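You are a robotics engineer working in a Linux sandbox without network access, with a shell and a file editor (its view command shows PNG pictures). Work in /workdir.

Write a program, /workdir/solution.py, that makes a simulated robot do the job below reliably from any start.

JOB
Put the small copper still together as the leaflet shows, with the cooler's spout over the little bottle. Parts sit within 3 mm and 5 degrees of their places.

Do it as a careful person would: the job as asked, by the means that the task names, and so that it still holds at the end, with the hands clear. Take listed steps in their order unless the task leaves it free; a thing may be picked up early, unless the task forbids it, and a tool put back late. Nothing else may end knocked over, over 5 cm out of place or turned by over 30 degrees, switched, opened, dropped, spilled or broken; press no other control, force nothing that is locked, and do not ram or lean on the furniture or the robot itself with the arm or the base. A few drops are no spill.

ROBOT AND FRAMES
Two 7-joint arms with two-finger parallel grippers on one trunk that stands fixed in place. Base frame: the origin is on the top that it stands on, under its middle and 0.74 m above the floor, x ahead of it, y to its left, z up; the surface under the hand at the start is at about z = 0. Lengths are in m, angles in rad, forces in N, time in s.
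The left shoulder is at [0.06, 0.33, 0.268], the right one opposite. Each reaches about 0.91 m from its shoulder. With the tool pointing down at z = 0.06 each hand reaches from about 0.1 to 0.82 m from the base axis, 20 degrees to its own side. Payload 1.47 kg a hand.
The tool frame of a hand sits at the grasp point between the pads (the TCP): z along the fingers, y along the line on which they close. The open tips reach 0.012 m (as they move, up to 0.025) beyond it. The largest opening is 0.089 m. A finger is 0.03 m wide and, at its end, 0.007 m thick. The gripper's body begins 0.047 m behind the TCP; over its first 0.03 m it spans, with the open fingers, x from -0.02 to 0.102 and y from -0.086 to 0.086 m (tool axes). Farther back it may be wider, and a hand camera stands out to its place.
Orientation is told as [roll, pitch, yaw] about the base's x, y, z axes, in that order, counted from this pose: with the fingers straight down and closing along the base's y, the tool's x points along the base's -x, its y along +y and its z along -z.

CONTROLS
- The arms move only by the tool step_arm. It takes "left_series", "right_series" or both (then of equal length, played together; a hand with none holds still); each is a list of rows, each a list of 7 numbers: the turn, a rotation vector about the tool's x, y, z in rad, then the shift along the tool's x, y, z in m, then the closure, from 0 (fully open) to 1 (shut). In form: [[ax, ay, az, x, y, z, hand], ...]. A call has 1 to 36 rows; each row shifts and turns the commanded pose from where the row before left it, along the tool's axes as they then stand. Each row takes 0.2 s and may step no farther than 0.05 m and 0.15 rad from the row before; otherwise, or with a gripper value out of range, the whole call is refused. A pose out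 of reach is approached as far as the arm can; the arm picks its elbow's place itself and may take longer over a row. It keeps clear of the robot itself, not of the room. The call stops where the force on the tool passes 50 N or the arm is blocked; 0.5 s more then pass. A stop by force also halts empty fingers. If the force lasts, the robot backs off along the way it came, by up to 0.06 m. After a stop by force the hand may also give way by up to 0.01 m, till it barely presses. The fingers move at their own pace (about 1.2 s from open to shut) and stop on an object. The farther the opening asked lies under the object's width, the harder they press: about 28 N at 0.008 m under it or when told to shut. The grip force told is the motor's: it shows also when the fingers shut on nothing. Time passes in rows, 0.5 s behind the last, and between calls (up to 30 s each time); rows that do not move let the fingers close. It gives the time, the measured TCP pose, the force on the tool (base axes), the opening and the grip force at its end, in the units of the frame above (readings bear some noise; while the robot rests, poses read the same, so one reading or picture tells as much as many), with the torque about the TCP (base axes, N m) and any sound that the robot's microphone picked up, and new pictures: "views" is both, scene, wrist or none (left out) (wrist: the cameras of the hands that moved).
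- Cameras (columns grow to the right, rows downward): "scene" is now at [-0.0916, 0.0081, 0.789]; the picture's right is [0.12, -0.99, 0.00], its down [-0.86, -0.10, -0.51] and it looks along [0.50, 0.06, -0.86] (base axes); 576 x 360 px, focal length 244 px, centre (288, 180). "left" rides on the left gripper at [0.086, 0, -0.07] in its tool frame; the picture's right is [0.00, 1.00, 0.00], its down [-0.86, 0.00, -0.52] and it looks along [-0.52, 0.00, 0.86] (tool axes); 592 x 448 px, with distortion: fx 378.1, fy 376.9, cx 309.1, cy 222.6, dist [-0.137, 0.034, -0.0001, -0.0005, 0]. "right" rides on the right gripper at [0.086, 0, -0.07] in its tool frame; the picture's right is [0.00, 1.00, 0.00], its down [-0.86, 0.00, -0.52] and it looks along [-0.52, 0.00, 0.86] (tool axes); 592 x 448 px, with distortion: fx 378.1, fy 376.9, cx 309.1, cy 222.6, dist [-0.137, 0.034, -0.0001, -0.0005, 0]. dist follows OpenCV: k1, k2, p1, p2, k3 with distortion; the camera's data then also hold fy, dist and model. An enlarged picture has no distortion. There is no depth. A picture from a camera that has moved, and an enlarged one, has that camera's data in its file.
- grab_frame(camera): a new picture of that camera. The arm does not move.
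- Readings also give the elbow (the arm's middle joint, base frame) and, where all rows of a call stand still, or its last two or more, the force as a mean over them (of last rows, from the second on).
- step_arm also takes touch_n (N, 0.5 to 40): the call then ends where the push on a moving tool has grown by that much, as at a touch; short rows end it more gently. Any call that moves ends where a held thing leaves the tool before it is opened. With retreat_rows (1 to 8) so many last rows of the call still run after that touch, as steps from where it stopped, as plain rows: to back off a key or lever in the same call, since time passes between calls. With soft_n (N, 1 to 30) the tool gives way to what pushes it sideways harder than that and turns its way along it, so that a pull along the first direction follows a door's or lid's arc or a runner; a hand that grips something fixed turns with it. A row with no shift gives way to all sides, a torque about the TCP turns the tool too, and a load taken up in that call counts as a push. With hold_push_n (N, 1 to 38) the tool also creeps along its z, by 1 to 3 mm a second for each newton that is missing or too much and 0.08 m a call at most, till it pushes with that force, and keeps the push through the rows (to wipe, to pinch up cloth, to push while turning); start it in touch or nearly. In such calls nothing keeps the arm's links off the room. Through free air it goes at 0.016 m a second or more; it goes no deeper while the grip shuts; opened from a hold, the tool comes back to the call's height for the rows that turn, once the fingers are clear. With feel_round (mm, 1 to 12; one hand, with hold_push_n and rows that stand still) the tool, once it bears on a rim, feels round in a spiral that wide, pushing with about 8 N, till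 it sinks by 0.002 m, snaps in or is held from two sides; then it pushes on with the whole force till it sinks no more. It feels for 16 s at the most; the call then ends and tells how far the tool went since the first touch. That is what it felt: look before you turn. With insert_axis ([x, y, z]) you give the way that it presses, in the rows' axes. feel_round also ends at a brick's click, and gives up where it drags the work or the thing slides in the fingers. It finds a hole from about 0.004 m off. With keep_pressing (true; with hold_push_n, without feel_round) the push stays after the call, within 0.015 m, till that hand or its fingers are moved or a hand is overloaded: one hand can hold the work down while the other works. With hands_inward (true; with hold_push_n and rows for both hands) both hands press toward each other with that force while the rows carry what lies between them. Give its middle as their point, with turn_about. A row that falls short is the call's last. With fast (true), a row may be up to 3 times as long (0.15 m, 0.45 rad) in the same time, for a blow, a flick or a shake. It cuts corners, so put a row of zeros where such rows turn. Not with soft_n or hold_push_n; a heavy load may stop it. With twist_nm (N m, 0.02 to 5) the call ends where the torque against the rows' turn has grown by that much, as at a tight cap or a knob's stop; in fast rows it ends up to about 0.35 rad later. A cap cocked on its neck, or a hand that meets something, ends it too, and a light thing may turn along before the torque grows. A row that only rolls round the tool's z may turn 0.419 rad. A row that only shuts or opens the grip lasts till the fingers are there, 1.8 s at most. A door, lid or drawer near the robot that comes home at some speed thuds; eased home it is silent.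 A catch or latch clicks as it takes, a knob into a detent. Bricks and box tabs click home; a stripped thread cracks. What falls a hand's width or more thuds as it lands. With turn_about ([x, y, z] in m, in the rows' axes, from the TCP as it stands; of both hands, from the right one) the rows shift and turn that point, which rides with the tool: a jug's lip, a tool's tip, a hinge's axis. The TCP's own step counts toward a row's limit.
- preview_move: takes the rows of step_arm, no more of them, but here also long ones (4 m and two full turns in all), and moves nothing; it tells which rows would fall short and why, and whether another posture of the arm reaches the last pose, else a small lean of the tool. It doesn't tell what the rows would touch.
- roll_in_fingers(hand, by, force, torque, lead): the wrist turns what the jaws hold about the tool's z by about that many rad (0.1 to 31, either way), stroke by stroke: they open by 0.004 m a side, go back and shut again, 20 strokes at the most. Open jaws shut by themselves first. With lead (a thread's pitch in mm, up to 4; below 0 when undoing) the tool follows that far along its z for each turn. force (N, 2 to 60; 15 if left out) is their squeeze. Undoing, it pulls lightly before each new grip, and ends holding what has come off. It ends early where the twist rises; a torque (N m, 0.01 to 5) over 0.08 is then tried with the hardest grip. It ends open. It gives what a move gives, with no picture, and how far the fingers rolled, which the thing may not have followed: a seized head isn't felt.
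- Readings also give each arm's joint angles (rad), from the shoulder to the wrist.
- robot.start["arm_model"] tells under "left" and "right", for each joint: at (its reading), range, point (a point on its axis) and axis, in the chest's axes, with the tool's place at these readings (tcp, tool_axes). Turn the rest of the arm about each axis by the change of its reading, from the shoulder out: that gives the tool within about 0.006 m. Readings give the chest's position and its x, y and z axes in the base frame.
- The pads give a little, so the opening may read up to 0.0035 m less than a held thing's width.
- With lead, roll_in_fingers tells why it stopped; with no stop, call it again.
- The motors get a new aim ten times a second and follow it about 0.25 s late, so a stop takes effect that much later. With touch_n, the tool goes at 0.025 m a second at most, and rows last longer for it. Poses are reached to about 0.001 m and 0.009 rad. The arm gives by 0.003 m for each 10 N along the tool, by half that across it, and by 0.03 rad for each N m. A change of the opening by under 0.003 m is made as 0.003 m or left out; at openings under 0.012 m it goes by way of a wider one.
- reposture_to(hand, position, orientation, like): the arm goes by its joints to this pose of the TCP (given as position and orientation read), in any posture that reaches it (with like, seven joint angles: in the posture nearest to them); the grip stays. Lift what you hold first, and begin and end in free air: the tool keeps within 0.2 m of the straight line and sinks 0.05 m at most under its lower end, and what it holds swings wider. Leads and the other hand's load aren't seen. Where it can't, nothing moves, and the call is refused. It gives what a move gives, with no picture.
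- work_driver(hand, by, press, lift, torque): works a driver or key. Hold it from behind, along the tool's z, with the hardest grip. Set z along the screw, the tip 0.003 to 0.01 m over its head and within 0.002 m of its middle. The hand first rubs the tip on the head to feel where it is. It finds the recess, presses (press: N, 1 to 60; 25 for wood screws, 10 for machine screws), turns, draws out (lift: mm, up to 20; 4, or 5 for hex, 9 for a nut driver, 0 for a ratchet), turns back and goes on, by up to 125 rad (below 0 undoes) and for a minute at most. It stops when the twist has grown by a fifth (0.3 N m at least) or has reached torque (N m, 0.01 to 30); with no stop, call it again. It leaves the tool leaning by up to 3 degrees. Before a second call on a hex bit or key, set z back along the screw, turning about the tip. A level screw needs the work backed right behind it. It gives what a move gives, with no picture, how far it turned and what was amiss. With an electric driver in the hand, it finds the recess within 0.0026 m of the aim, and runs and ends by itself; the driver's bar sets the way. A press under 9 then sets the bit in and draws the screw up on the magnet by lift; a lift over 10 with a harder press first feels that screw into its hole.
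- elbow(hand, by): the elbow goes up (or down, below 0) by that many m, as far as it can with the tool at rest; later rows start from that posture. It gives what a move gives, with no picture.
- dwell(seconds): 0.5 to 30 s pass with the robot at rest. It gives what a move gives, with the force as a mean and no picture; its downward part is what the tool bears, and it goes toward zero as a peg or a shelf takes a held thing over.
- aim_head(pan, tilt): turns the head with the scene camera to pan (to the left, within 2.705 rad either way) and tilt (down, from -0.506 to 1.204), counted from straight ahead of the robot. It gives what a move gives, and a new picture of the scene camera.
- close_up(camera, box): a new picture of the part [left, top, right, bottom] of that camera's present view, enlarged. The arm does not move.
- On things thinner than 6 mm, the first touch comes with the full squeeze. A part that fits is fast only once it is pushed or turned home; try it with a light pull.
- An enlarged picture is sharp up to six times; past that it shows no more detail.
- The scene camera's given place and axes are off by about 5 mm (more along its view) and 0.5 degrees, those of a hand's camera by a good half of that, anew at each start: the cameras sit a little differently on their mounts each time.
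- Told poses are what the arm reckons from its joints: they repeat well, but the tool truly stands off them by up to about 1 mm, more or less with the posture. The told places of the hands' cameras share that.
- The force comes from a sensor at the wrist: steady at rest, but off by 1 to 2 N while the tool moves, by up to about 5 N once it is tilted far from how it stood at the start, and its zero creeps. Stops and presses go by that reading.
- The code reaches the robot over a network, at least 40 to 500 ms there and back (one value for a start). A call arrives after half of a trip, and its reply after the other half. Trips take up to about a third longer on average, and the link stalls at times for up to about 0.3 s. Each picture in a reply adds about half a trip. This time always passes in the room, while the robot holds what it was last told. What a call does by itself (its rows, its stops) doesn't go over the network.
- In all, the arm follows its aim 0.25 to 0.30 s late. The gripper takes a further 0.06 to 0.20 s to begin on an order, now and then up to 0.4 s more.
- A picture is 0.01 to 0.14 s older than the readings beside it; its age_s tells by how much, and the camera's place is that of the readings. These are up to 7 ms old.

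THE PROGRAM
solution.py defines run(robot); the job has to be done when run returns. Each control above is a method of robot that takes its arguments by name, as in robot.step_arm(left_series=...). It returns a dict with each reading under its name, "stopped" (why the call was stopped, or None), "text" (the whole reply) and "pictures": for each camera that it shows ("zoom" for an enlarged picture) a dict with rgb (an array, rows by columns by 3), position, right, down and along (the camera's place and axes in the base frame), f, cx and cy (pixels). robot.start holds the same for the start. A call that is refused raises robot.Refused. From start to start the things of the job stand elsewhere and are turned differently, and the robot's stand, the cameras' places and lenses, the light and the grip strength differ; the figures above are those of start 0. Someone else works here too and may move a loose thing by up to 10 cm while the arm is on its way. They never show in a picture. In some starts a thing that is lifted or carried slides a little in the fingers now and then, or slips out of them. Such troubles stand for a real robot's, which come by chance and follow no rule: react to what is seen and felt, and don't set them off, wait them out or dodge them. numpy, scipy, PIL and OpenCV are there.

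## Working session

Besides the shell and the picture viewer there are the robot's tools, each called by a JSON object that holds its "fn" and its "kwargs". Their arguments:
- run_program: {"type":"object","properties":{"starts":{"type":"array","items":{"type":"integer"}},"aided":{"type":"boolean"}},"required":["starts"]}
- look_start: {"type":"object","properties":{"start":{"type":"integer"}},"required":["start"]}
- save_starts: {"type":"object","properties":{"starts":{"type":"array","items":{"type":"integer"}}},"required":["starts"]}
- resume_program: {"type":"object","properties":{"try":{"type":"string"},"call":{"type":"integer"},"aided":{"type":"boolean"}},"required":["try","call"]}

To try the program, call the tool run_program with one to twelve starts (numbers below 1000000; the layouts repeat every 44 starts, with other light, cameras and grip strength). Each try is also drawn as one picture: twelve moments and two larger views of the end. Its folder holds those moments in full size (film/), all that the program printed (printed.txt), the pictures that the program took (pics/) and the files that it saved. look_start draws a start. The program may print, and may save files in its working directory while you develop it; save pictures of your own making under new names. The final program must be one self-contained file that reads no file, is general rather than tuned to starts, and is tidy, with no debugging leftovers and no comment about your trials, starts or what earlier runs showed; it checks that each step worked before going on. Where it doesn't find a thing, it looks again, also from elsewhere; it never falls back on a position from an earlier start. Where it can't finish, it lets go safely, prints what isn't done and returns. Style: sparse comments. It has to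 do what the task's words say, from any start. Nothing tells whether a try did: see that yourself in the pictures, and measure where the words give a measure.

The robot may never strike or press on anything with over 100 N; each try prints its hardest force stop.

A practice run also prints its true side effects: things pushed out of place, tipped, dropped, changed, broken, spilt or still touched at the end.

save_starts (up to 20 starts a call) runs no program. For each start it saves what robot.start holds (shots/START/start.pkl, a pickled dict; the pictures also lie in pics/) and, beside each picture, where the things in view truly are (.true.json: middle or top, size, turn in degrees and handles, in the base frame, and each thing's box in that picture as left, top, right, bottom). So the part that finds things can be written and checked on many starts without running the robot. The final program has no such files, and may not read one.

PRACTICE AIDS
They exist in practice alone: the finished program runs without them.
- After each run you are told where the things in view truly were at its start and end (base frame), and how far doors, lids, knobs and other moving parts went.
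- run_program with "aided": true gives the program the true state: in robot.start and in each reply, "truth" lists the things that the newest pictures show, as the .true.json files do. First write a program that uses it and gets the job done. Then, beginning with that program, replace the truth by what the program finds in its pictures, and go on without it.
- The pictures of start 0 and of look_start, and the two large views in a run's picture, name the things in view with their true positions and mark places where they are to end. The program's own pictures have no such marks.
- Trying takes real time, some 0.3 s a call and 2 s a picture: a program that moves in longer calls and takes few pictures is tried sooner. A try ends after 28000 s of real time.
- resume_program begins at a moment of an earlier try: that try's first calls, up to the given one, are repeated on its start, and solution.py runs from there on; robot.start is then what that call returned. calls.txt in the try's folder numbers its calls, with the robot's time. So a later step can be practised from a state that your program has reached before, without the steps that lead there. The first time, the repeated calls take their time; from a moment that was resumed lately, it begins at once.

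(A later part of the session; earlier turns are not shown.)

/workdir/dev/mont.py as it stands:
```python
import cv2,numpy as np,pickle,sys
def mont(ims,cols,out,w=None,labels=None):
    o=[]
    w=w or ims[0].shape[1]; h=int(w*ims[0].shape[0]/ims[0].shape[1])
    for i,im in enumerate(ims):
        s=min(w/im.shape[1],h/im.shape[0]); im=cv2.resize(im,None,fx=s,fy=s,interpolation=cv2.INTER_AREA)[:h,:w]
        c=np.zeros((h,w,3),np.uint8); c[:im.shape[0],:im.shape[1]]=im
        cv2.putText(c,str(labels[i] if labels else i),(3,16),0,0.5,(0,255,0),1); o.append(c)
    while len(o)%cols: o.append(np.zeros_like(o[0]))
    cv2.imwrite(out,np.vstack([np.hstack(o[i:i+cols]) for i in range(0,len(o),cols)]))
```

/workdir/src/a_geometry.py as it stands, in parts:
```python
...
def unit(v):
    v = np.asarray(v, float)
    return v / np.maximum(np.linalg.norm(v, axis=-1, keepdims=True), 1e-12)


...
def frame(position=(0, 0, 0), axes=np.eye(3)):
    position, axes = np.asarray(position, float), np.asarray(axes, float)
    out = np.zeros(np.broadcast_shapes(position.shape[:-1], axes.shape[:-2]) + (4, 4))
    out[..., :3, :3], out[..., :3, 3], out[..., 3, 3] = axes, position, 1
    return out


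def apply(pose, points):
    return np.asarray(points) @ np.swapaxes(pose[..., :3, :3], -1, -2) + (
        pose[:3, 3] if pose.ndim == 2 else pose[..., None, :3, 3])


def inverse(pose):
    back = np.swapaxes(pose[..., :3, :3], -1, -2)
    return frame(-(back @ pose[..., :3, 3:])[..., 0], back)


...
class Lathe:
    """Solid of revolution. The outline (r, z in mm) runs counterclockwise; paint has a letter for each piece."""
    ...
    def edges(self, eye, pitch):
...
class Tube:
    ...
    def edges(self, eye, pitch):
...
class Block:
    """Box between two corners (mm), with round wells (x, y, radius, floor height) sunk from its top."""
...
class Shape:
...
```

{"fn": "run_program", "kwargs": {"starts": [0,19,34], "aided": true}}

```text
start 0: the program ran to its end; ended at 52 s after 34 calls; force stops 0; side effects: none; picture: runs/009_start0/film.png
truly, at the start (base frame, m): spirit burner middle [0.528, 0.315, 0.017], turned 97.0 degrees; fire drum middle [0.223, 0.342, 0.035], turned 36.0 degrees; copper boiler middle [0.512, 0.156, 0.048], turned -85.0 degrees; brass lavender column middle [0.477, 0.056, 0.038], turned 112.0 degrees; copper onion head middle [0.328, -0.201, 0.049], turned 138.0 degrees; little bottle middle [0.2, -0.256, 0.014], turned 87.0 degrees; copper cooler middle [0.313, -0.3, 0.06], turned -90.0 degrees; swan neck pipe middle [0.44, -0.235, 0.061], turned -90.0 degrees; still leaflet middle [0.619, -0.303, 0.133], turned -88.0 degrees; still stand middle [0.355, 0.015, 0.072], turned -90.0 degrees; still board middle [0.365, 0.015, 0.032], turned -90.0 degrees
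truly, at the end (base frame, m): spirit burner middle [0.528, 0.315, 0.017], turned 97.0 degrees; fire drum middle [0.223, 0.342, 0.035], turned 36.0 degrees; copper boiler middle [0.512, 0.156, 0.048], turned -85.0 degrees; brass lavender column middle [0.477, 0.056, 0.038], turned 112.0 degrees; copper onion head middle [0.328, -0.201, 0.049], turned 138.0 degrees; little bottle middle [0.2, -0.256, 0.014], turned 87.0 degrees; copper cooler middle [0.313, -0.3, 0.06], turned -90.0 degrees; swan neck pipe middle [0.44, -0.235, 0.061], turned -90.0 degrees
int angles: [-0.195, -0.468, -0.728, 1.852, -0.304, 1.648, -1.63]
left_elbow: [-0.0418, 0.3459, 0.5469]
right_position: [0.2002, -0.6797, 0.4002]
right_orientation: [0.0, 0.007, -2.403]
right_wrist_force: [0.0, 0.2, 0.0]
right_torque: [-0.03, 0.0, 0.0]
right_grip_width: 0.0889
right_finger_force: 0.1
right_joint angles: [0.309, -0.775, -0.902, 1.813, -0.595, 1.82, -1.333]
right_elbow: [-0.1011, -0.424, 0.5001]
right joints allow a turn about the tool's z of: [4.887, -2.269]
chest position: [-0.0, -0.0, 0.2682]
chest axes: [[1.0, 0.0, 0.0], [0.0, 1.0, 0.0], [0.0, 0.0, 1.0]]
head pan, tilt: [0.117, 1.04]
left [0.2999 0.2658 0.4087] got [0.2993 0.2655 0.4089] err 0.0007 0.002 F [0.0, 0.9, -0.1] [-0.13, 0.02, -0.02] w 0.0889 
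[0.122, -0.759, -0.065, 2.173, 0.208, 1.703, -1.466]
left [0.4098 0.0072 0.363 ] got [0.4095 0.0073 0.3639] err 0.0010 0.002 F [-0.3, 0.2, 0.2] [-0.02, -0.03, 0.0] w 0.0889 
[-0.463, -0.421, 1.047, 1.894, 0.267, 1.243, 0.386]
left [ 0.355  -0.0403  0.363 ] got [ 0.3547 -0.0397  0.3631] err 0.0007 0.005 F [0.5, 0.2, -0.2] [-0.04, 0.08, -0.02] w 0.0889 
[-0.019, -0.243, 0.733, 1.894, 0.368, 1.276, -0.941]
left [0.2997 0.015  0.363 ] got [0.2991 0.015  0.3628] err 0.0006 0.005 F [0.1, -0.3, 0.1] [0.05, 0.01, -0.01] w 0.0889 
[0.178, -0.162, 0.565, 1.784, 0.251, 1.682, -2.402]
left [0.3 0.5 0.4] got [0.2989 0.4996 0.4002] err 0.0012 0.006 F [0.0, 0.1, 0.2] [-0.01, 0.0, -0.01] w 0.0889 
left [0.2  0.68 0.4 ] got [0.1985 0.6794 0.3993] err 0.0018 0.008 F [0.0, 0.2, 0.3] [-0.02, 0.0, 0.01] w 0.0889 
right [ 0.2999 -0.1658  0.4087] got [ 0.3006 -0.1659  0.4091] err 0.0008 0.003 F [-0.1, 0.0, 0.0] [-0.01, -0.01, 0.0] w 0.0889 
[0.606, -0.698, -0.119, 2.159, 0.143, 1.555, -1.054]
right [0.4098 0.0228 0.363 ] got [0.4103 0.0227 0.3634] err 0.0007 0.003 F [0.1, 0.0, -0.1] [0.02, 0.0, 0.0] w 0.0889 
[0.295, -0.108, 0.532, 1.817, -0.108, 1.227, 0.714]
right [0.355  0.0703 0.363 ] got [0.3555 0.0701 0.3632] err 0.0006 0.004 F [-0.1, 0.2, 0.0] [-0.03, -0.01, -0.01] w 0.0889 
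[0.44, -0.101, 0.398, 1.817, 0.22, 1.237, -0.789]
right [0.2997 0.015  0.363 ] got [0.3    0.0153 0.3634] err 0.0006 0.005 F [-0.1, 0.1, 0.1] [-0.02, -0.02, 0.0] w 0.0889 
[0.503, -0.063, 0.335, 1.705, 0.206, 1.662, -2.302]
right [ 0.3 -0.5  0.4] got [ 0.2998 -0.4991  0.4005] err 0.0010 0.004 F [0.2, 0.3, 0.5] [-0.05, 0.04, 0.0] w 0.0889 
right [ 0.2  -0.68  0.4 ] got [ 0.1993 -0.6792  0.3997] err 0.0011 0.005 F [-0.5, 0.0, -0.1] [-0.02, -0.06, 0.01] w 0.0889 
real 80.15681385993958

start 19: the program ran to its end; ended at 57 s after 34 calls; force stops 0; side effects: none; picture: runs/009_start19/film.png
truly, at the start (base frame, m): spirit burner middle [0.172, 0.243, 0.026], turned 145.0 degrees; fire drum middle [0.225, 0.438, 0.036], turned 21.0 degrees; copper boiler middle [0.36, 0.266, 0.054], turned -73.0 degrees; brass lavender column middle [0.394, 0.395, 0.038], turned -10.0 degrees; copper onion head middle [0.112, -0.002, 0.028], turned -85.0 degrees; little bottle middle [0.164, -0.191, 0.03], turned 141.0 degrees; copper cooler middle [0.263, -0.25, 0.06], turned -90.0 degrees; swan neck pipe middle [0.39, -0.185, 0.061], turned -90.0 degrees; still leaflet middle [0.569, -0.16, 0.133], turned -94.0 degrees; still stand middle [0.305, 0.065, 0.072], turned -90.0 degrees; still board middle [0.315, 0.065, 0.032], turned -90.0 degrees; egg timer dial middle [0.85, 0.288, 0.184], turned to 0.0 degrees (shut 0.0, open 300.0)
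truly, at the end (base frame, m): spirit burner middle [0.172, 0.243, 0.026], turned 145.0 degrees; fire drum middle [0.225, 0.438, 0.036], turned 21.0 degrees; copper boiler middle [0.36, 0.266, 0.054], turned -73.0 degrees; brass lavender column middle [0.394, 0.395, 0.038], turned -10.0 degrees; copper onion head middle [0.112, -0.002, 0.028], turned -85.0 degrees; little bottle middle [0.164, -0.191, 0.03], turned 141.0 degrees; copper cooler middle [0.263, -0.25, 0.06], turned -90.0 degrees; swan neck pipe middle [0.39, -0.185, 0.061], turned -90.0 degrees
truly, parts that move: egg timer dial turns from 0 (shut) to 300 (open) degrees: 0 at the start, 0 to 0 on the way, 0 at the end
eft_joint angles: [0.014, -0.567, -0.826, 1.845, -0.414, 1.693, -1.524]
left_elbow: [-0.0669, 0.3701, 0.5339]
right_position: [0.2009, -0.6801, 0.3993]
right_orientation: [-0.005, 0.003, -2.4]
right_wrist_force: [0.0, -0.1, -0.1]
right_torque: [0.01, -0.01, 0.0]
right_grip_width: 0.0887
right_finger_force: 0.0
right_joint angles: [-0.251, -0.438, -0.696, 1.85, -0.272, 1.639, -1.658]
right_elbow: [-0.0329, -0.3409, 0.551]
right joints allow a turn about the tool's z of: [5.061, -2.269]
chest position: [0.0001, -0.0, 0.2679]
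chest axes: [[1.0, -0.0001, 0.0], [0.0001, 1.0, 0.0], [0.0, 0.0, 1.0]]
head pan, tilt: [0.267, 1.131]
left [0.2999 0.2658 0.4087] got [0.2995 0.2649 0.4086] err 0.0010 0.002 F [0.1, -0.1, -0.2] [0.0, 0.02, -0.01] w 0.0887 
[0.314, -0.777, -0.164, 2.18, 0.131, 1.681, -1.358]
left [0.3598 0.0572 0.363 ] got [0.3598 0.0567 0.3631] err 0.0005 0.006 F [0.0, 0.3, -0.1] [-0.05, 0.0, -0.01] w 0.0887 
[-0.14, -0.59, 0.709, 2.108, 0.297, 1.274, 0.328]
left [0.305  0.0097 0.363 ] got [0.3051 0.0094 0.3628] err 0.0003 0.006 F [-0.1, 0.0, -0.2] [-0.01, -0.01, 0.0] w 0.0887 
[0.318, -0.447, 0.396, 2.1, 0.367, 1.309, -0.951]
left [0.2497 0.065  0.363 ] got [0.2493 0.0652 0.3623] err 0.0008 0.005 F [0.2, -0.1, -0.3] [0.01, 0.04, -0.01] w 0.0887 
[0.579, -0.379, 0.183, 2.005, 0.232, 1.693, -2.391]
left [0.3 0.5 0.4] got [0.2993 0.5002 0.3998] err 0.0008 0.004 F [0.0, 0.0, 0.1] [-0.01, 0.0, 0.0] w 0.0887 
left [0.2  0.68 0.4 ] got [0.1987 0.6796 0.3997] err 0.0014 0.008 F [0.2, 0.0, -0.2] [0.0, 0.02, 0.0] w 0.0887 
right [ 0.2999 -0.1658  0.4087] got [ 0.3001 -0.1657  0.4082] err 0.0005 0.004 F [0.3, 0.3, 0.0] [-0.03, 0.04, 0.0] w 0.0887 
[0.087, -0.707, 0.183, 2.145, 0.361, 1.635, -1.306]
right [0.3598 0.0728 0.363 ] got [0.36   0.0726 0.3619] err 0.0011 0.004 F [0.1, 0.2, -0.3] [-0.02, 0.01, 0.0] w 0.0887 
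[-0.658, -0.572, 1.295, 1.756, 0.44, 1.337, 0.459]
right [0.305  0.1203 0.363 ] got [0.3057 0.12   0.3628] err 0.0008 0.006 F [0.2, 0.4, 0.0] [-0.05, 0.02, 0.01] w 0.0887 
[-0.258, -0.159, 1.178, 1.775, 0.316, 1.241, -0.716]
right [0.2497 0.065  0.363 ] got [0.2501 0.0646 0.3625] err 0.0008 0.005 F [0.0, 0.4, 0.0] [-0.06, 0.0, 0.02] w 0.0887 
[-0.024, -0.045, 0.998, 1.674, 0.248, 1.637, -2.173]
right [ 0.3 -0.5  0.4] got [ 0.3004 -0.4996  0.3994] err 0.0008 0.002 F [0.1, 0.2, 0.0] [-0.04, 0.01, 0.0] w 0.0887 
right [ 0.2  -0.68  0.4 ] got [ 0.1997 -0.6799  0.3994] err 0.0007 0.004 F [0.1, 0.2, -0.1] [-0.04, 0.02, 0.0] w 0.0887 
real 88.10450267791748

start 34: the program ran to its end; ended at 55 s after 34 calls; force stops 0; side effects: none; picture: runs/009_start34/film.png
truly, at the start (base frame, m): spirit burner middle [0.336, 0.235, 0.034], turned -163.0 degrees; fire drum middle [0.254, 0.349, 0.04], turned 119.0 degrees; copper boiler middle [0.477, 0.212, 0.054], turned 67.0 degrees; brass lavender column middle [0.476, 0.334, 0.038], turned -72.0 degrees; copper onion head middle [0.323, -0.287, 0.049], turned -178.0 degrees; little bottle middle [0.193, -0.21, 0.014], turned 90.0 degrees; copper cooler middle [0.166, -0.008, 0.024], turned -95.0 degrees; swan neck pipe middle [0.44, -0.235, 0.061], turned -90.0 degrees; still stand middle [0.355, 0.015, 0.072], turned -90.0 degrees; still board middle [0.365, 0.015, 0.032], turned -90.0 degrees; still leaflet middle [0.612, -0.319, 0.133], turned -90.0 degrees
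truly, at the end (base frame, m): spirit burner middle [0.336, 0.235, 0.034], turned -163.0 degrees; fire drum middle [0.254, 0.349, 0.04], turned 119.0 degrees; copper boiler middle [0.477, 0.212, 0.054], turned 67.0 degrees; brass lavender column middle [0.476, 0.334, 0.038], turned -72.0 degrees; copper onion head middle [0.323, -0.287, 0.049], turned -178.0 degrees; little bottle middle [0.193, -0.21, 0.014], turned 90.0 degrees; copper cooler middle [0.166, -0.008, 0.024], turned -95.0 degrees; swan neck pipe middle [0.44, -0.235, 0.061], turned -90.0 degrees
 angles: [-0.176, -0.475, -0.738, 1.852, -0.312, 1.649, -1.625]
left_elbow: [-0.0441, 0.347, 0.546]
right_position: [0.2007, -0.6795, 0.4006]
right_orientation: [0.0, 0.004, -2.403]
right_wrist_force: [-0.3, -0.5, 0.5]
right_torque: [0.08, -0.02, 0.0]
right_grip_width: 0.0887
right_finger_force: 0.0
right_joint angles: [0.302, -0.77, -0.901, 1.817, -0.593, 1.817, -1.337]
right_elbow: [-0.1001, -0.4229, 0.5009]
right joints allow a turn about the tool's z of: [4.887, -2.269]
chest position: [-0.0001, -0.0002, 0.268]
chest axes: [[1.0, 0.0, 0.0], [0.0, 1.0, 0.0], [0.0, 0.0, 1.0]]
head pan, tilt: [0.183, 1.068]
left [0.2999 0.2658 0.4087] got [0.2999 0.2659 0.4088] err 0.0002 0.005 F [0.1, -0.3, -0.3] [0.03, 0.01, 0.0] w 0.0887 
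[0.138, -0.757, -0.072, 2.171, 0.199, 1.703, -1.461]
left [0.4098 0.0072 0.363 ] got [0.4104 0.0072 0.3632] err 0.0006 0.003 F [0.3, 0.0, 0.0] [0.01, 0.05, -0.01] w 0.0887 
[-0.414, -0.384, 1.023, 1.895, 0.223, 1.23, 0.421]
left [ 0.355  -0.0403  0.363 ] got [ 0.3555 -0.0401  0.363 ] err 0.0006 0.003 F [0.2, -0.4, 0.0] [0.05, 0.02, 0.0] w 0.0887 
[-0.014, -0.234, 0.73, 1.887, 0.36, 1.279, -0.932]
left [0.2997 0.015  0.363 ] got [0.3005 0.0148 0.3627] err 0.0009 0.001 F [0.0, -0.4, 0.0] [0.06, -0.01, -0.01] w 0.0887 
[0.182, -0.155, 0.564, 1.778, 0.251, 1.682, -2.405]
left [0.3 0.5 0.4] got [0.2998 0.4992 0.3992] err 0.0011 0.001 F [0.1, -0.4, -0.1] [0.06, 0.0, 0.01] w 0.0887 
left [0.2  0.68 0.4 ] got [0.1988 0.6791 0.3992] err 0.0017 0.005 F [0.1, -0.3, 0.0] [0.05, 0.02, 0.0] w 0.0887 
right [ 0.2999 -0.1658  0.4087] got [ 0.3003 -0.1645  0.4085] err 0.0013 0.006 F [-0.3, 0.0, 0.1] [-0.01, -0.05, 0.0] w 0.0887 
[0.597, -0.695, -0.108, 2.159, 0.145, 1.557, -1.056]
right [0.4098 0.0228 0.363 ] got [0.4099 0.0239 0.3623] err 0.0013 0.005 F [-0.6, 0.0, 0.3] [-0.01, -0.07, 0.01] w 0.0887 
[0.29, -0.106, 0.538, 1.819, -0.106, 1.223, 0.717]
right [0.355  0.0703 0.363 ] got [0.3554 0.0703 0.3625] err 0.0007 0.004 F [-0.4, -0.1, 0.1] [0.01, -0.05, -0.02] w 0.0887 
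[0.433, -0.101, 0.407, 1.819, 0.215, 1.236, -0.785]
right [0.2997 0.015  0.363 ] got [0.3001 0.0155 0.3625] err 0.0008 0.003 F [-0.2, -0.4, 0.1] [0.05, -0.03, -0.01] w 0.0887 
[0.496, -0.065, 0.34, 1.709, 0.206, 1.658, -2.309]
right [ 0.3 -0.5  0.4] got [ 0.3005 -0.4989  0.3999] err 0.0012 0.005 F [0.0, -0.2, 0.2] [0.04, 0.0, 0.0] w 0.0887 
right [ 0.2  -0.68  0.4 ] got [ 0.1994 -0.6783  0.3999] err 0.0018 0.005 F [-0.2, 0.0, 0.3] [-0.01, -0.01, 0.0] w 0.0887 
real 86.5801854133606
```

```bash
cd /workdir; ls runs; d=$(ls -d runs/* | tail -1); grep -v "^left_\|^right_\|^chest" $d/printed.txt | cut -c1-150;  python3 - $d <<'E'
import sys; sys.path.insert(0,'dev')
from mont import *
L=pickle.load(open(sys.argv[1]+'/data.pkl','rb'))
ims=[l['pic']['rgb'][:,:,::-1] for l in L]
mont(ims[3:4]+ims[:3]+ims[4:],5,'/tmp/a.png',340)
E
```

```text
002_start1
004_start0
005_start0
006_start35
007_start35
008_start35
009_start0
009_start19
009_start34
left [0.3 0.5 0.4] got [0.2994 0.5    0.3997] err 0.0007 0.001 F [0.0, 0.0, 0.1] [0.02, 0.0, -0.01] w 0.0887 
right [ 0.3 -0.5  0.4] got [ 0.3011 -0.4992  0.3996] err 0.0014 0.004 F [0.3, 0.0, 0.1] [0.0, 0.04, -0.01] w 0.0887 
left [0.2  0.68 0.4 ] got [0.1994 0.6802 0.4001] err 0.0006 0.004 F [0.0, -0.2, -0.2] [0.02, 0.0, 0.0] w 0.0887 
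right [ 0.2  -0.68  0.4 ] got [ 0.2007 -0.6795  0.4006] err 0.0010 0.005 F [-0.3, -0.5, 0.5] [0.08, -0.02, 0.0] w 0.0887 
t: 10.7
right joints allow a turn about the tool's z of: [4.887, -2.269]
head pan, tilt: [0.183, 1.068]
left [0.2999 0.2658 0.4087] got [0.2999 0.2659 0.4088] err 0.0002 0.005 F [0.1, -0.3, -0.3] [0.03, 0.01, 0.0] w 0.0887 
[0.138, -0.757, -0.072, 2.171, 0.199, 1.703, -1.461]
left [0.4098 0.0072 0.363 ] got [0.4104 0.0072 0.3632] err 0.0006 0.003 F [0.3, 0.0, 0.0] [0.01, 0.05, -0.01] w 0.0887 
[-0.414, -0.384, 1.023, 1.895, 0.223, 1.23, 0.421]
left [ 0.355  -0.0403  0.363 ] got [ 0.3555 -0.0401  0.363 ] err 0.0006 0.003 F [0.2, -0.4, 0.0] [0.05, 0.02, 0.0] w 0.0887 
[-0.014, -0.234, 0.73, 1.887, 0.36, 1.279, -0.932]
left [0.2997 0.015  0.363 ] got [0.3005 0.0148 0.3627] err 0.0009 0.001 F [0.0, -0.4, 0.0] [0.06, -0.01, -0.01] w 0.0887 
[0.182, -0.155, 0.564, 1.778, 0.251, 1.682, -2.405]
left [0.3 0.5 0.4] got [0.2998 0.4992 0.3992] err 0.0011 0.001 F [0.1, -0.4, -0.1] [0.06, 0.0, 0.01] w 0.0887 
left [0.2  0.68 0.4 ] got [0.1988 0.6791 0.3992] err 0.0017 0.005 F [0.1, -0.3, 0.0] [0.05, 0.02, 0.0] w 0.0887 
right [ 0.2999 -0.1658  0.4087] got [ 0.3003 -0.1645  0.4085] err 0.0013 0.006 F [-0.3, 0.0, 0.1] [-0.01, -0.05, 0.0] w 0.0887 
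[0.597, -0.695, -0.108, 2.159, 0.145, 1.557, -1.056]
right [0.4098 0.0228 0.363 ] got [0.4099 0.0239 0.3623] err 0.0013 0.005 F [-0.6, 0.0, 0.3] [-0.01, -0.07, 0.01] w 0.0887 
[0.29, -0.106, 0.538, 1.819, -0.106, 1.223, 0.717]
right [0.355  0.0703 0.363 ] got [0.3554 0.0703 0.3625] err 0.0007 0.004 F [-0.4, -0.1, 0.1] [0.01, -0.05, -0.02] w 0.0887 
[0.433, -0.101, 0.407, 1.819, 0.215, 1.236, -0.785]
right [0.2997 0.015  0.363 ] got [0.3001 0.0155 0.3625] err 0.0008 0.003 F [-0.2, -0.4, 0.1] [0.05, -0.03, -0.01] w 0.0887 
[0.496, -0.065, 0.34, 1.709, 0.206, 1.658, -2.309]
right [ 0.3 -0.5  0.4] got [ 0.3005 -0.4989  0.3999] err 0.0012 0.005 F [0.0, -0.2, 0.2] [0.04, 0.0, 0.0] w 0.0887 
right [ 0.2  -0.68  0.4 ] got [ 0.1994 -0.6783  0.3999] err 0.0018 0.005 F [-0.2, 0.0, 0.3] [-0.01, -0.01, 0.0] w 0.0887 
real 86.5801854133606
```

View /tmp/a.png

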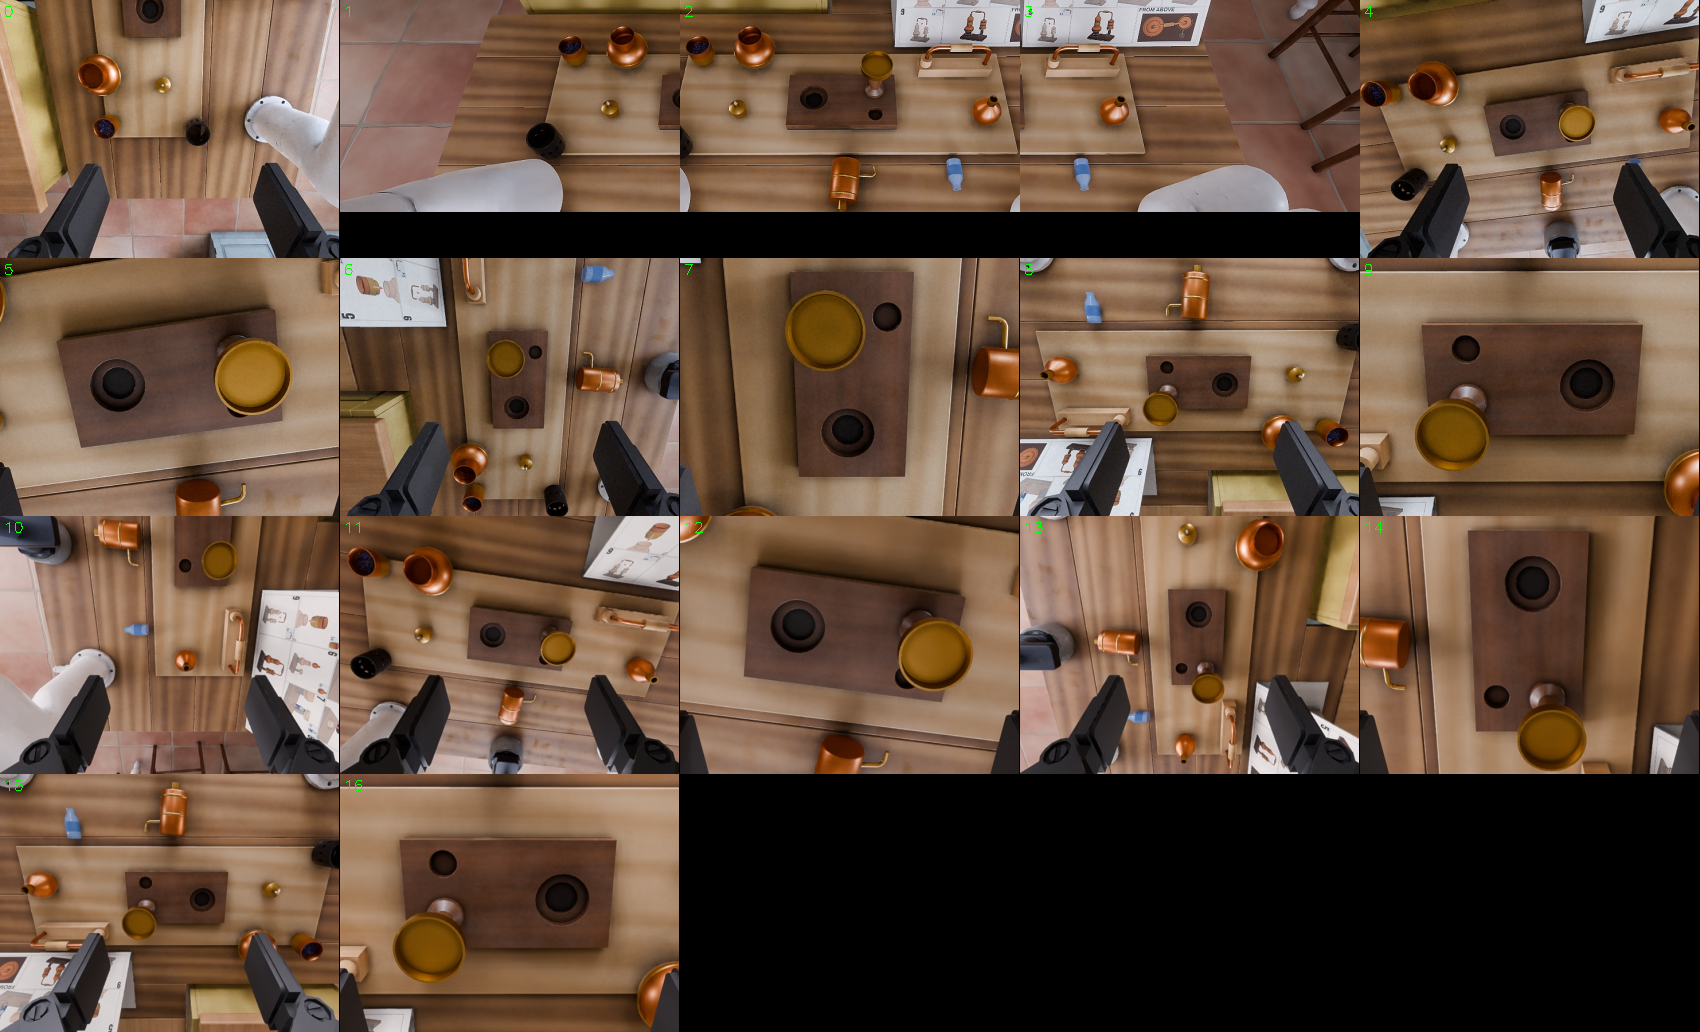

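```bash
cd /workdir
cat > src/c_edges.py <<'E'


# ---------------------------------------------------------------- pictures and edge fitting

class View:
    """An undistorted picture, with the camera's pose and the things known to stand in front of it."""

    def __init__(self, camera, picture, mount, masks=()):
        self.camera, self.mount, self.masks = camera, mount, list(masks)
        self.rgb = np.asarray(picture["rgb"], np.float32)
        self.told = frame(picture["position"], Rotation.from_matrix(
            np.array([picture["right"], picture["down"], picture["along"]]).T).as_matrix())
        self.f, self.centre = picture["f"], np.array([picture["cx"], picture["cy"]]) - 0.5
        self.size = np.array(self.rgb.shape[1::-1])
        self.cache = {}

    @property
    def pose(self):
        return self.told @ self.mount[self.camera]

    @property
    def eye(self):
        return self.pose[:3, 3]

    def pixels(self, local):
        return self.centre + self.f * local[..., :2] / np.maximum(local[..., 2:], 1e-3)

    def project(self, points):
        return self.pixels(apply(inverse(self.pose), points))

    def contains(self, pixels, margin=0):
        return np.all((pixels >= margin) & (pixels <= self.size - 1 - margin), -1)

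    def on_plane(self, pixels, height):
        rays = np.concatenate([(pixels - self.centre) / self.f, np.ones_like(pixels[..., :1])], -1) @ self.pose[:3, :3].T
        return self.eye + rays * (height - self.eye[2]) / np.minimum(rays[..., 2:], -1e-3)

    def smooth(self, sigma):
        if sigma not in self.cache:
            self.cache[sigma] = cv2.GaussianBlur(self.rgb, (0, 0), sigma)
        return self.cache[sigma]

    def hidden(self, points, others=()):
        out = np.zeros(len(points), bool)
        for shape, pose in self.masks + list(others):
            back = inverse(pose)
            out |= shape.blocks(apply(back, points), apply(back, self.eye))
        return out


def nudge(x):
    return frame(x[:3], rot(x[3:6]))


def visible_edges(view, shape, pose, others, count):
    """Points on a shape's edges that a view shows, with their tangents, in the shape's frame."""
    eye = apply(inverse(pose), view.eye)
    points, tangents, outward = shape.edges(eye, min(shape.radius, 0.15) * 12 / count)
    keep = view.contains(view.project(apply(pose, points)), 4)
    points, tangents, lifted = points[keep], tangents[keep], (points + 0.7 * MM * outward)[keep]
    keep = ~shape.blocks(lifted, eye)
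    keep[keep] = ~view.hidden(apply(pose, lifted[keep]), others)
    return points[keep], tangents[keep]


def edge_profiles(view, pixels, normals, step, half):
    """How strongly the colour changes across each edge point, at 2 * half + 1 offsets along its normal."""
    offsets = np.arange(-half - 1, half + 2) * step
    image = view.smooth(0.7 if step < 1.5 else 1.2 if step < 3 else 2.0)
    line = pixels[:, None] + offsets[:, None] * normals[:, None]
    strips = []
    for side in (-1.5, 0, 1.5):
        at = (line + side * step * normals[:, None, ::-1] * [1, -1]).astype(np.float32)
        strips.append(cv2.remap(image, at[..., 0], at[..., 1], cv2.INTER_LINEAR, borderMode=cv2.BORDER_REPLICATE))
    mean = np.mean(strips, axis=0)
    across = np.linalg.norm(mean[:, 2:] - mean[:, :-2], axis=-1)
    lengthwise = np.linalg.norm(strips[2] - strips[0], axis=-1)[:, 1:-1]
    level = np.linalg.norm(mean[:, 1:-1], axis=-1)
    return np.maximum(across - 0.5 * lengthwise, 0) / (4 + 0.06 * level)


def align(sights, spread, reaches, prior=None, start=None, count=300):
    """Adjusts parameters until modelled edges lie on edges in the pictures.

    sights(x) lists (view, shape, pose, other things in the way) for parameters x. spread is how far each may be off,
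    reaches how far (m) each round searches, and prior pulls them to zero. Returns x and the share of edges found.
    """
    spread = np.asarray(spread, float)
    x = np.zeros(len(spread)) if start is None else np.array(start, float)
    pull = 1 / np.asarray(10 * spread if prior is None else prior, float)
    random = np.random.default_rng(0)
    half, support = 12, 0.0
    for reach in reaches:
        trials = [sights(x + 0.02 * d) for d in np.diag(spread)]
        jacobians, profiles, steps = [], [], []
        for i, (view, shape, pose, others) in enumerate(sights(x)):
            points, tangents = visible_edges(view, shape, pose, others, count)
            if len(points) < 5:
                continue
            world = apply(pose, points)
            pixels = view.project(world)
            normals = unit(view.project(apply(pose, points + 1e-4 * tangents)) - pixels)[:, ::-1] * [1, -1]
            step = max(0.5, reach * view.f / np.linalg.norm(world - view.eye, axis=-1).mean() / half)
            moved = [trial[i][0].project(apply(trial[i][2], points)) - pixels for trial in trials]
            jacobians.append(np.sum(np.array(moved) * normals, -1).T / (0.02 * spread) / step)
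            profiles.append(edge_profiles(view, pixels, normals, step, half))
            steps.append(np.full(len(points), step))
        if sum(map(len, steps)) < 20:
            return x, 0.0
        jacobian, profile, step = map(np.concatenate, (jacobians, profiles, steps))
        padded = np.pad(profile, ((0, 0), (1, 1)), constant_values=np.inf)
        before, after = padded[:, :-2], padded[:, 2:]
        peak = (profile > before) & (profile >= after)
        strength = np.where(peak, profile ** 2 / (profile ** 2 + 1), 0)
        with np.errstate(invalid="ignore", divide="ignore"):
            place = np.arange(-half, half + 1) + np.where(peak, (after - before) / (4 * profile - 2 * before - 2 * after), 0)
        change = np.zeros(len(x))
        if reach > 1.5 * MM:
            change = consensus(strength, jacobian, spread * reach / reaches[0], x, pull, random)
        for width in (2.0, 1.5, 1.0, 1.0, 1.0):
            error = place - (jacobian @ change)[:, None]
            weight = strength * np.exp(-0.5 * (error / width) ** 2)
            weight /= weight.sum(1, keepdims=True) + 0.15
            trust = weight.sum(1) * 0.1 / width ** 2
            normal = jacobian.T @ (trust[:, None] * jacobian) + np.diag(pull ** 2)
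            change += np.linalg.solve(normal, jacobian.T @ (np.sum(weight * error, 1) * 0.1 / width ** 2)
                                      - pull ** 2 * (x + change))
        x += change
        error = (place - (jacobian @ change)[:, None]) * step[:, None]
        support = np.mean(np.max(strength * np.exp(-0.5 * (error / 1.2) ** 2), 1))
    return x, support


def consensus(strength, jacobian, spread, x, pull, random):
    """The change of parameters that most edge points agree on, by narrowing random search."""
    half = strength.shape[1] // 2
    chosen = random.permutation(len(strength))[:500]
    strength, jacobian = strength[chosen].astype(np.float32), jacobian[chosen]
    mean, scatter = np.zeros(len(x)), np.diag(spread ** 2)
    for width in (2.0, 1.6, 1.3, 1.0, 1.0):
        table = np.pad(cv2.GaussianBlur(strength, (9, 1), width), ((0, 0), (1, 1)))
        changes = random.multivariate_normal(mean, scatter, 600, method="cholesky")
        changes[0] = mean
        cells = np.clip(np.rint(changes @ jacobian.T).astype(int) + half + 1, 0, 2 * half + 2)
        score = table[np.arange(len(table)), cells].mean(1) * width - 0.002 * np.sum(((x + changes) * pull) ** 2, 1)
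        best = changes[np.argsort(-score)[:25]]
        mean, scatter = best[:6].mean(0), 0.8 * np.atleast_2d(np.cov(best.T)) + 0.1 * scatter
    return mean
E
cat > src/b_models.py <<'E'


# ---------------------------------------------------------------- the kit (mm)
# Paints: c copper, b brass, k black, u blue, v lavender, w wood or anything else.

BOARD_TOP, PLATE_TOP, CUP_TOP = 12, 32, 132
FIRE_WELL, BOTTLE_WELL, CUP = (5, 62.5), (-36, -70), (22, -71)

# The stand's frame lies on the table under its middle, with x away from the robot.
STAND = Shape(
    Block((-62, -115, BOARD_TOP), (62, 115, PLATE_TOP),
          wells=[(*FIRE_WELL, 30, 22), (*FIRE_WELL, 18.5, 16), (*BOTTLE_WELL, 15, 20)]),
    Lathe([(0, 32), (20, 32), (20, 39), (11.5, 47), (15, 80), (11.5, 104), (18, 112), (18, 119), (32.2, 119),
           (32.2, 132), (30, 132), (28.2, 122), (0, 122)], "wwwwwwwbbbbb", (*CUP, 0)))
BOARD = Shape(Block((-115, -360, 0), (135, 360, BOARD_TOP)))
HOLDER = Shape(Block((70, -330, BOARD_TOP), (100, -170, 42)))


def fingertip(width):
    """How far the tips reach beyond the TCP at an opening."""
    return np.sqrt(0.055 ** 2 - (0.0355 - (0.089 - width) / 2) ** 2) - 0.030


def gripper(width):
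    half, tip = width / 2 / MM, fingertip(width) / MM
    blocks = [Block((-30, -54, -160), (30, 54, -45))]
    for side in (-1, 1):
        for x, inner, outer, back, front in ((17, -0.5, 9, 48, -1), (11, 5, 15, 48, 7), (17, -3, 22, 75, 42),
                                             (14, 10, 50, 100, 55)):
            y = sorted((side * (half + inner), side * (half + outer)))
            blocks.append(Block((-x, y[0], tip - back), (x, y[1], tip - front)))
    return Shape(*blocks)
E
cat > dev/build.sh <<'E'
#!/bin/bash
cd /workdir; cat src/*.py > dev/sol.py
E
chmod +x dev/build.sh; dev/build.sh
cat > dev/calib.py <<'E'
import sys,pickle,time,copy; sys.path.insert(0,'dev')
from sol import *
import sol
from mont import mont
def tcp(s,h): return frame(s[h+'_position'],Rotation.from_euler('xyz',s[h+'_orientation']).as_matrix()@DOWNWARD)
def load(path,mount):
    D=pickle.load(open(path,'rb')); V=[]
    for d in D:
        v=View(d['cam'],d['pic'],mount,[(gripper(d['s'][h+'_grip_width']),tcp(d['s'],h)) for h in('left','right')]); v.tag=d['tag']; V.append(v)
    return V,D[-1]['truth']
def draw(v,items,others=(),scale=1):
    im=v.rgb[:,:,::-1].astype(np.uint8).copy()
    if scale!=1: im=cv2.resize(im,None,fx=scale,fy=scale,interpolation=cv2.INTER_CUBIC)
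    for sh,pose in items:
        p,_=visible_edges(v,sh,pose,[o for o in list(items)+list(others) if o[0] is not sh],300)
        for u in (v.project(apply(pose,p))+0.5)*scale-0.5: cv2.circle(im,tuple(int(x) for x in u*16),int(12*min(scale,1.5)),(0,255,0),-1,cv2.LINE_AA,4)
    return im
def calib(V,S0,shapes):
    cams=['left','right','scene']
    def sights(x):
        m={c:nudge(x[4+6*i:]) for i,c in enumerate(cams)}
        P=S0@frame(x[:3],rot(UP*x[3])); out=[]
        for v in V:
            w=copy.copy(v); w.mount=m
            for sh in shapes: out.append((w,sh,P,[(o,P) for o in (sol.STAND,sol.HOLDER) if o is not sh]))
        return out
    sp=np.array([2*MM,2*MM,.3*MM,.005]+([2*MM]*3+[.004]*3)*2+[4*MM]*3+[.007]*3)
    pr=np.array([.05,.05,.3*MM,.1]+([3*MM]*3+[.006]*3)*2+[6*MM]*3+[.01]*3)
    x,s=align(sights,sp,[.012,.006,.003,.0015,.001],pr)
    for i,c in enumerate(cams): V[0].mount[c]=nudge(x[4+6*i:])
    return S0@frame(x[:3],rot(UP*x[3])),x,s
if __name__=='__main__':
    np.set_printoptions(precision=2,suppress=True,linewidth=150)
    for st in (0,19,34):
        mount={c:np.eye(4) for c in('left','right','scene')}
        V,T=load(f'runs/009_start{st}/data.pkl',mount)
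        S0=frame(np.array(T['still stand']['centre'])*[1,1,0])
        t=time.time(); P,x,s=calib(V,S0,[STAND,BOARD]); print(st,time.time()-t,s,x[:4]*1e3,'\n',x[4:].reshape(3,6)*1e3)
    mont([draw(V[i],[(STAND,P),(BOARD,P),(HOLDER,P)]) for i in (1,5,7,10,13,16)],3,'/tmp/a.png',592)
E
python3 dev/calib.py
```

```text
0 1.1616322994232178 0.5687321244482243 [-0.31 -0.16 -0.01  0.36] 
 [[-1.87  0.29 -4.83 -2.42 -1.24  2.68]
 [-4.17  0.28  3.98 -0.74  4.37 -0.13]
 [ 0.94  9.76 -6.48  6.68 -2.28 -3.6 ]]
19 0.8289806842803955 0.5892927907879487 [-0.06  0.24 -0.04 -0.18] 
 [[-1.58 -3.67 -4.87 -3.1   2.62 -5.84]
 [ 2.53  0.73 -0.87 -1.24  1.41 -1.27]
 [-5.95  0.45  3.05  3.34  3.16  1.17]]
34 0.7471921443939209 0.618669031790712 [-0.12  0.74 -0.06 -0.76] 
 [[-1.73 -2.15  1.39 -7.46 -1.12  4.89]
 [-1.39 -0.1  -7.08 -6.54  6.62 -1.39]
 [ 2.07  1.52 -6.27 12.23  0.68  2.63]]
```

View /tmp/a.png

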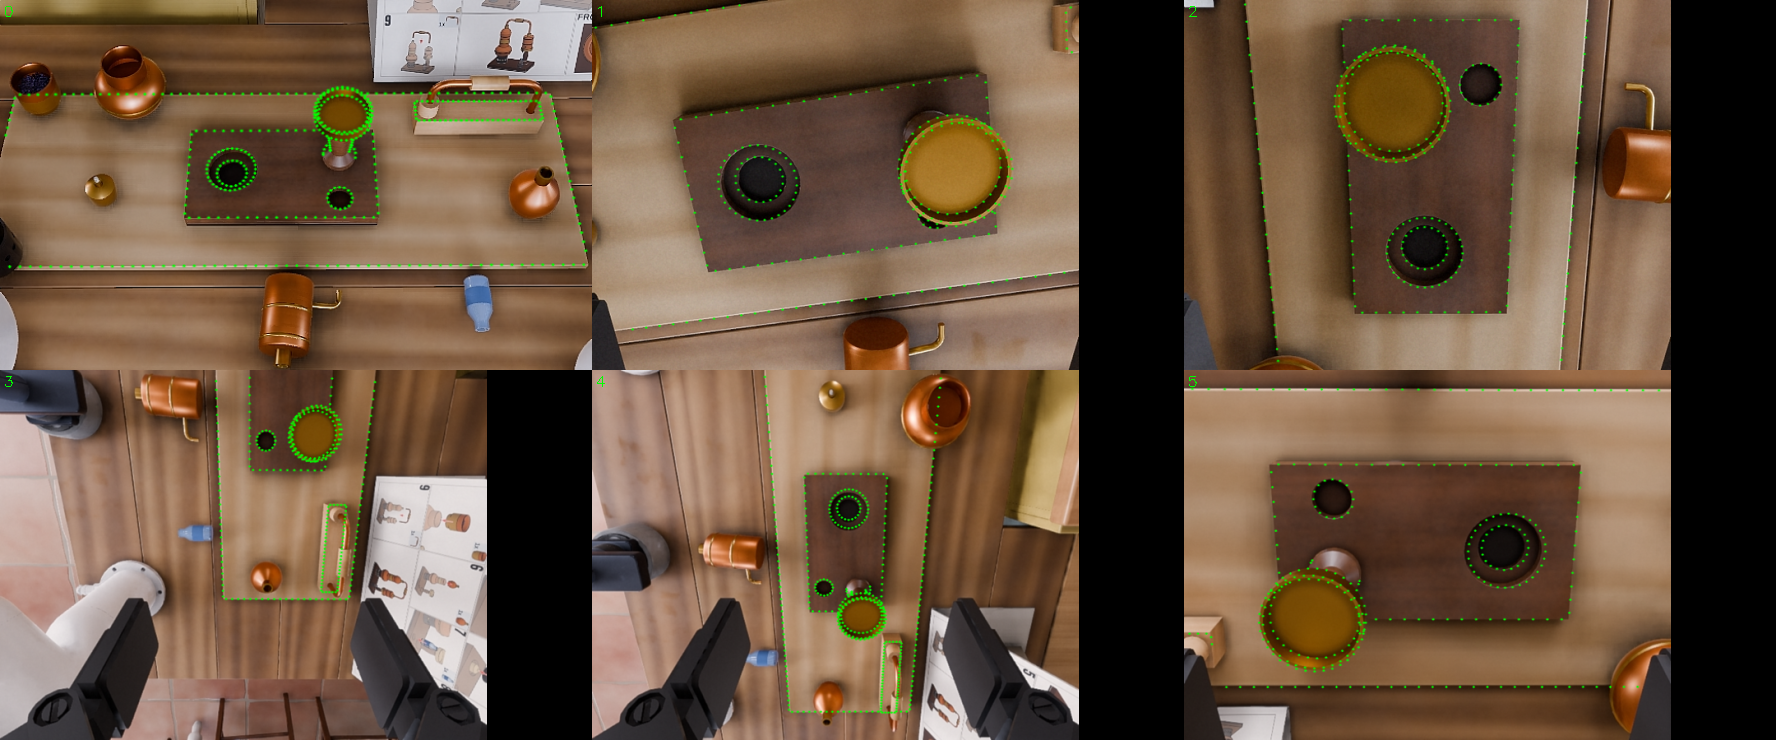

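```bash
cd /workdir && cat > dev/refine.py <<'E'
import sys; sys.path.insert(0,'dev')
from calib import *
def refine(make,par,obs,free=None,rounds=6,psig=1.0,vsig=(0.6*MM,0.0015),sig={}):
    """obs: list of [view,pose,others]; each gets own small pose freedom"""
    names=[k for k in par if free is None or k in free]; par=dict(par); p0=dict(par)
    dx=[np.zeros(6) for _ in obs]
    for rd in range(rounds):
        sh=make(par); pert=[make({**par,k:par[k]+1e-3}) for k in names]
        H=np.diag([1/sig.get(k,psig)**2 for k in names]); g=-H@np.array([par[k]-p0[k] for k in names]); back=[]; sup=[]
        for i,(v,pose0,others) in enumerate(obs):
            C=pose0@frame(sh.middle); Ci=frame(-sh.middle)
            pose=C@nudge(dx[i])@Ci
            eye=apply(inverse(pose),v.eye); pitch=min(sh.radius,.15)*12/400
            P,Tn,O=sh.edges(eye,pitch); Q=[s.edges(eye,pitch)[0] for s in pert]
            if any(len(q)!=len(P) for q in Q): back.append(None); continue
            keep=v.contains(v.project(apply(pose,P)),4)&~sh.blocks(P+.7*MM*O,eye)&~v.hidden(apply(pose,P+.7*MM*O),others)
            if keep.sum()<20: back.append(None); continue
            P,Tn=P[keep],Tn[keep]; W=apply(pose,P); px=v.project(W)
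            n=unit(v.project(apply(pose,P+1e-4*Tn))-px)[:,::-1]*[1,-1]
            mmpx=v.f/np.linalg.norm(W-v.eye,axis=-1).mean()*MM
            step=max(.5,mmpx*(1.5 if rd<rounds//2 else .8)/6); half=8
            pr=edge_profiles(v,px,n,step,half); pad=np.pad(pr,((0,0),(1,1)),constant_values=np.inf); b,a=pad[:,:-2],pad[:,2:]
            pk=(pr>b)&(pr>=a); st=np.where(pk,pr**2/(pr**2+1),0)
            with np.errstate(all='ignore'): pl=np.arange(-half,half+1)+np.where(pk,(a-b)/(4*pr-2*b-2*a),0)
            w=st*np.exp(-.5*(pl/(3 if rd<rounds-2 else 2))**2); w/=w.sum(1,keepdims=True)+.15
            tr=w.sum(1); e=(w*pl).sum(1)*step; sup.append(np.mean(np.max(st*np.exp(-.5*(pl*step/1.2)**2),1)))
            A=np.array([((v.project(apply(pose,q[keep]))-px)*n).sum(1)/1e-3 for q in Q]).T
            B=np.array([((v.project(apply(C@nudge(dx[i]+d)@Ci,P))-px)*n).sum(1)/1e-5 for d in np.eye(6)*1e-5]).T
            k=0.1/step**2/4; pv=1/np.array([vsig[0]]*3+[vsig[1]]*3)**2
            Hbb=k*B.T@(tr[:,None]*B)+np.diag(pv); Hab=k*A.T@(tr[:,None]*B); gb=k*B.T@e-pv*dx[i]
            K=np.linalg.inv(Hbb)
            H+=k*A.T@(tr[:,None]*A)-Hab@K@Hab.T; g+=k*A.T@e-Hab@K@gb; back.append((K,Hab,gb))
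        d=np.linalg.solve(H,g)
        for k,x in zip(names,d): par[k]+=x
        for i,b in enumerate(back):
            if b: dx[i]=dx[i]+b[0]@(b[2]-b[1].T@d)
    sd=np.sqrt(np.diag(np.linalg.inv(H)))
    print('support %.3f'%np.mean(sup),' '.join('%s=%.2f(%.2f)'%(k,par[k],s) for k,s in zip(names,sd)))
    return par,dx
if __name__=='__main__':
    np.set_printoptions(precision=2,suppress=True,linewidth=150)
    def stand(p):
        return Shape(Block((-p['hx'],-p['hy'],12),(p['hx'],p['hy'],p['top']),wells=[(p['fx'],p['fy'],p['fr'],p['f1']),(p['fx'],p['fy'],p['fr2'],p['f1']-6),(p['bx'],p['by'],p['br'],20)]),
          Lathe([(0,32),(20,32),(20,39),(11.5,47),(15,80),(11.5,104),(18,112),(18,p['cb']),(p['co'],p['cb']),(p['co'],p['ct']),(p['ci'],p['ct']),(p['cj'],p['cf']),(0,p['cf'])],"wwwwwwwbbbbb",(p['cx'],p['cy'],0)))
    def board(p): return Shape(Block((p['x0'],p['y0'],0),(p['x1'],p['y1'],p['z'])))
    ps=dict(hx=62,hy=115,top=32,fx=5,fy=62.5,fr=30,f1=22,fr2=18.5,bx=-36,by=-70,br=15,cb=119,co=32.2,ct=132,ci=30,cj=28.2,cf=122,cx=22,cy=-71)
    pb=dict(x0=-115,x1=135,y0=-360,y1=360,z=12); ph=dict(x0=70,x1=100,y0=-330,y1=-170,z=44)
    for it in range(4):
        obs=[]; sol.STAND=stand(ps)
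        for st in (0,19,34):
            mount={c:np.eye(4) for c in('left','right','scene')}
            V,T=load(f'runs/009_start{st}/data.pkl',mount)
            P,x,s=calib(V,frame(np.array(T['still stand']['centre'])*[1,1,0]),[sol.STAND,board(pb)]); print(st,round(s,3),x[:4]*1e3)
            obs+=[[v,P,[]] for v in V]
        ps,dx=refine(stand,ps,obs,sig=dict(ct=.1,hx=.1,hy=.1))
        pb,_=refine(board,pb,obs,sig=dict(z=.1)); ph,_=refine(board,ph,obs)
    print(np.array(dx)[:17,:3].T*1e3)
E
python3 dev/refine.py | tail -9
```

```text
0 0.64 [-0.22 -0.64 -0.02  0.86]
19 0.671 [ 0.06  0.23 -0.06 -0.64]
34 0.685 [-0.16  0.02 -0.07 -0.8 ]
support 0.660 hx=61.81(0.06) hy=114.80(0.08) top=34.12(0.23) fx=4.62(0.10) fy=59.86(0.11) fr=29.40(0.07) f1=24.16(0.41) fr2=18.02(0.09) bx=-36.38(0.17) by=-70.12(0.17) br=14.34(0.11) cb=119.27(0.40) co=31.91(0.05) ct=131.81(0.09) ci=29.84(0.06) cj=29.03(0.11) cf=120.27(0.39) cx=21.88(0.08) cy=-70.10(0.09)
support 0.796 x0=-115.11(0.12) x1=134.85(0.13) y0=-359.98(0.27) y1=359.69(0.29) z=11.99(0.10)
support 0.543 x0=69.35(0.24) x1=101.68(0.26) y0=-331.42(0.61) y1=-171.26(0.43) z=42.48(0.49)
[[-0.01 -0.16  0.01 -0.11  0.06 -0.16 -0.    0.04  0.04  0.01 -0.01  0.18 -0.14  0.36  0.09  0.83  1.19]
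 [ 0.01 -0.04  0.07  0.36 -0.29 -0.24 -0.2  -0.11 -0.16 -0.35 -0.02  0.85  1.23  0.15  0.09  0.18  0.26]
 [-0.01 -0.1  -0.01 -0.11 -0.05  0.07 -0.06  0.06 -0.13 -0.07  0.01 -0.26 -0.32 -0.27 -0.14  0.02  0.15]]
```

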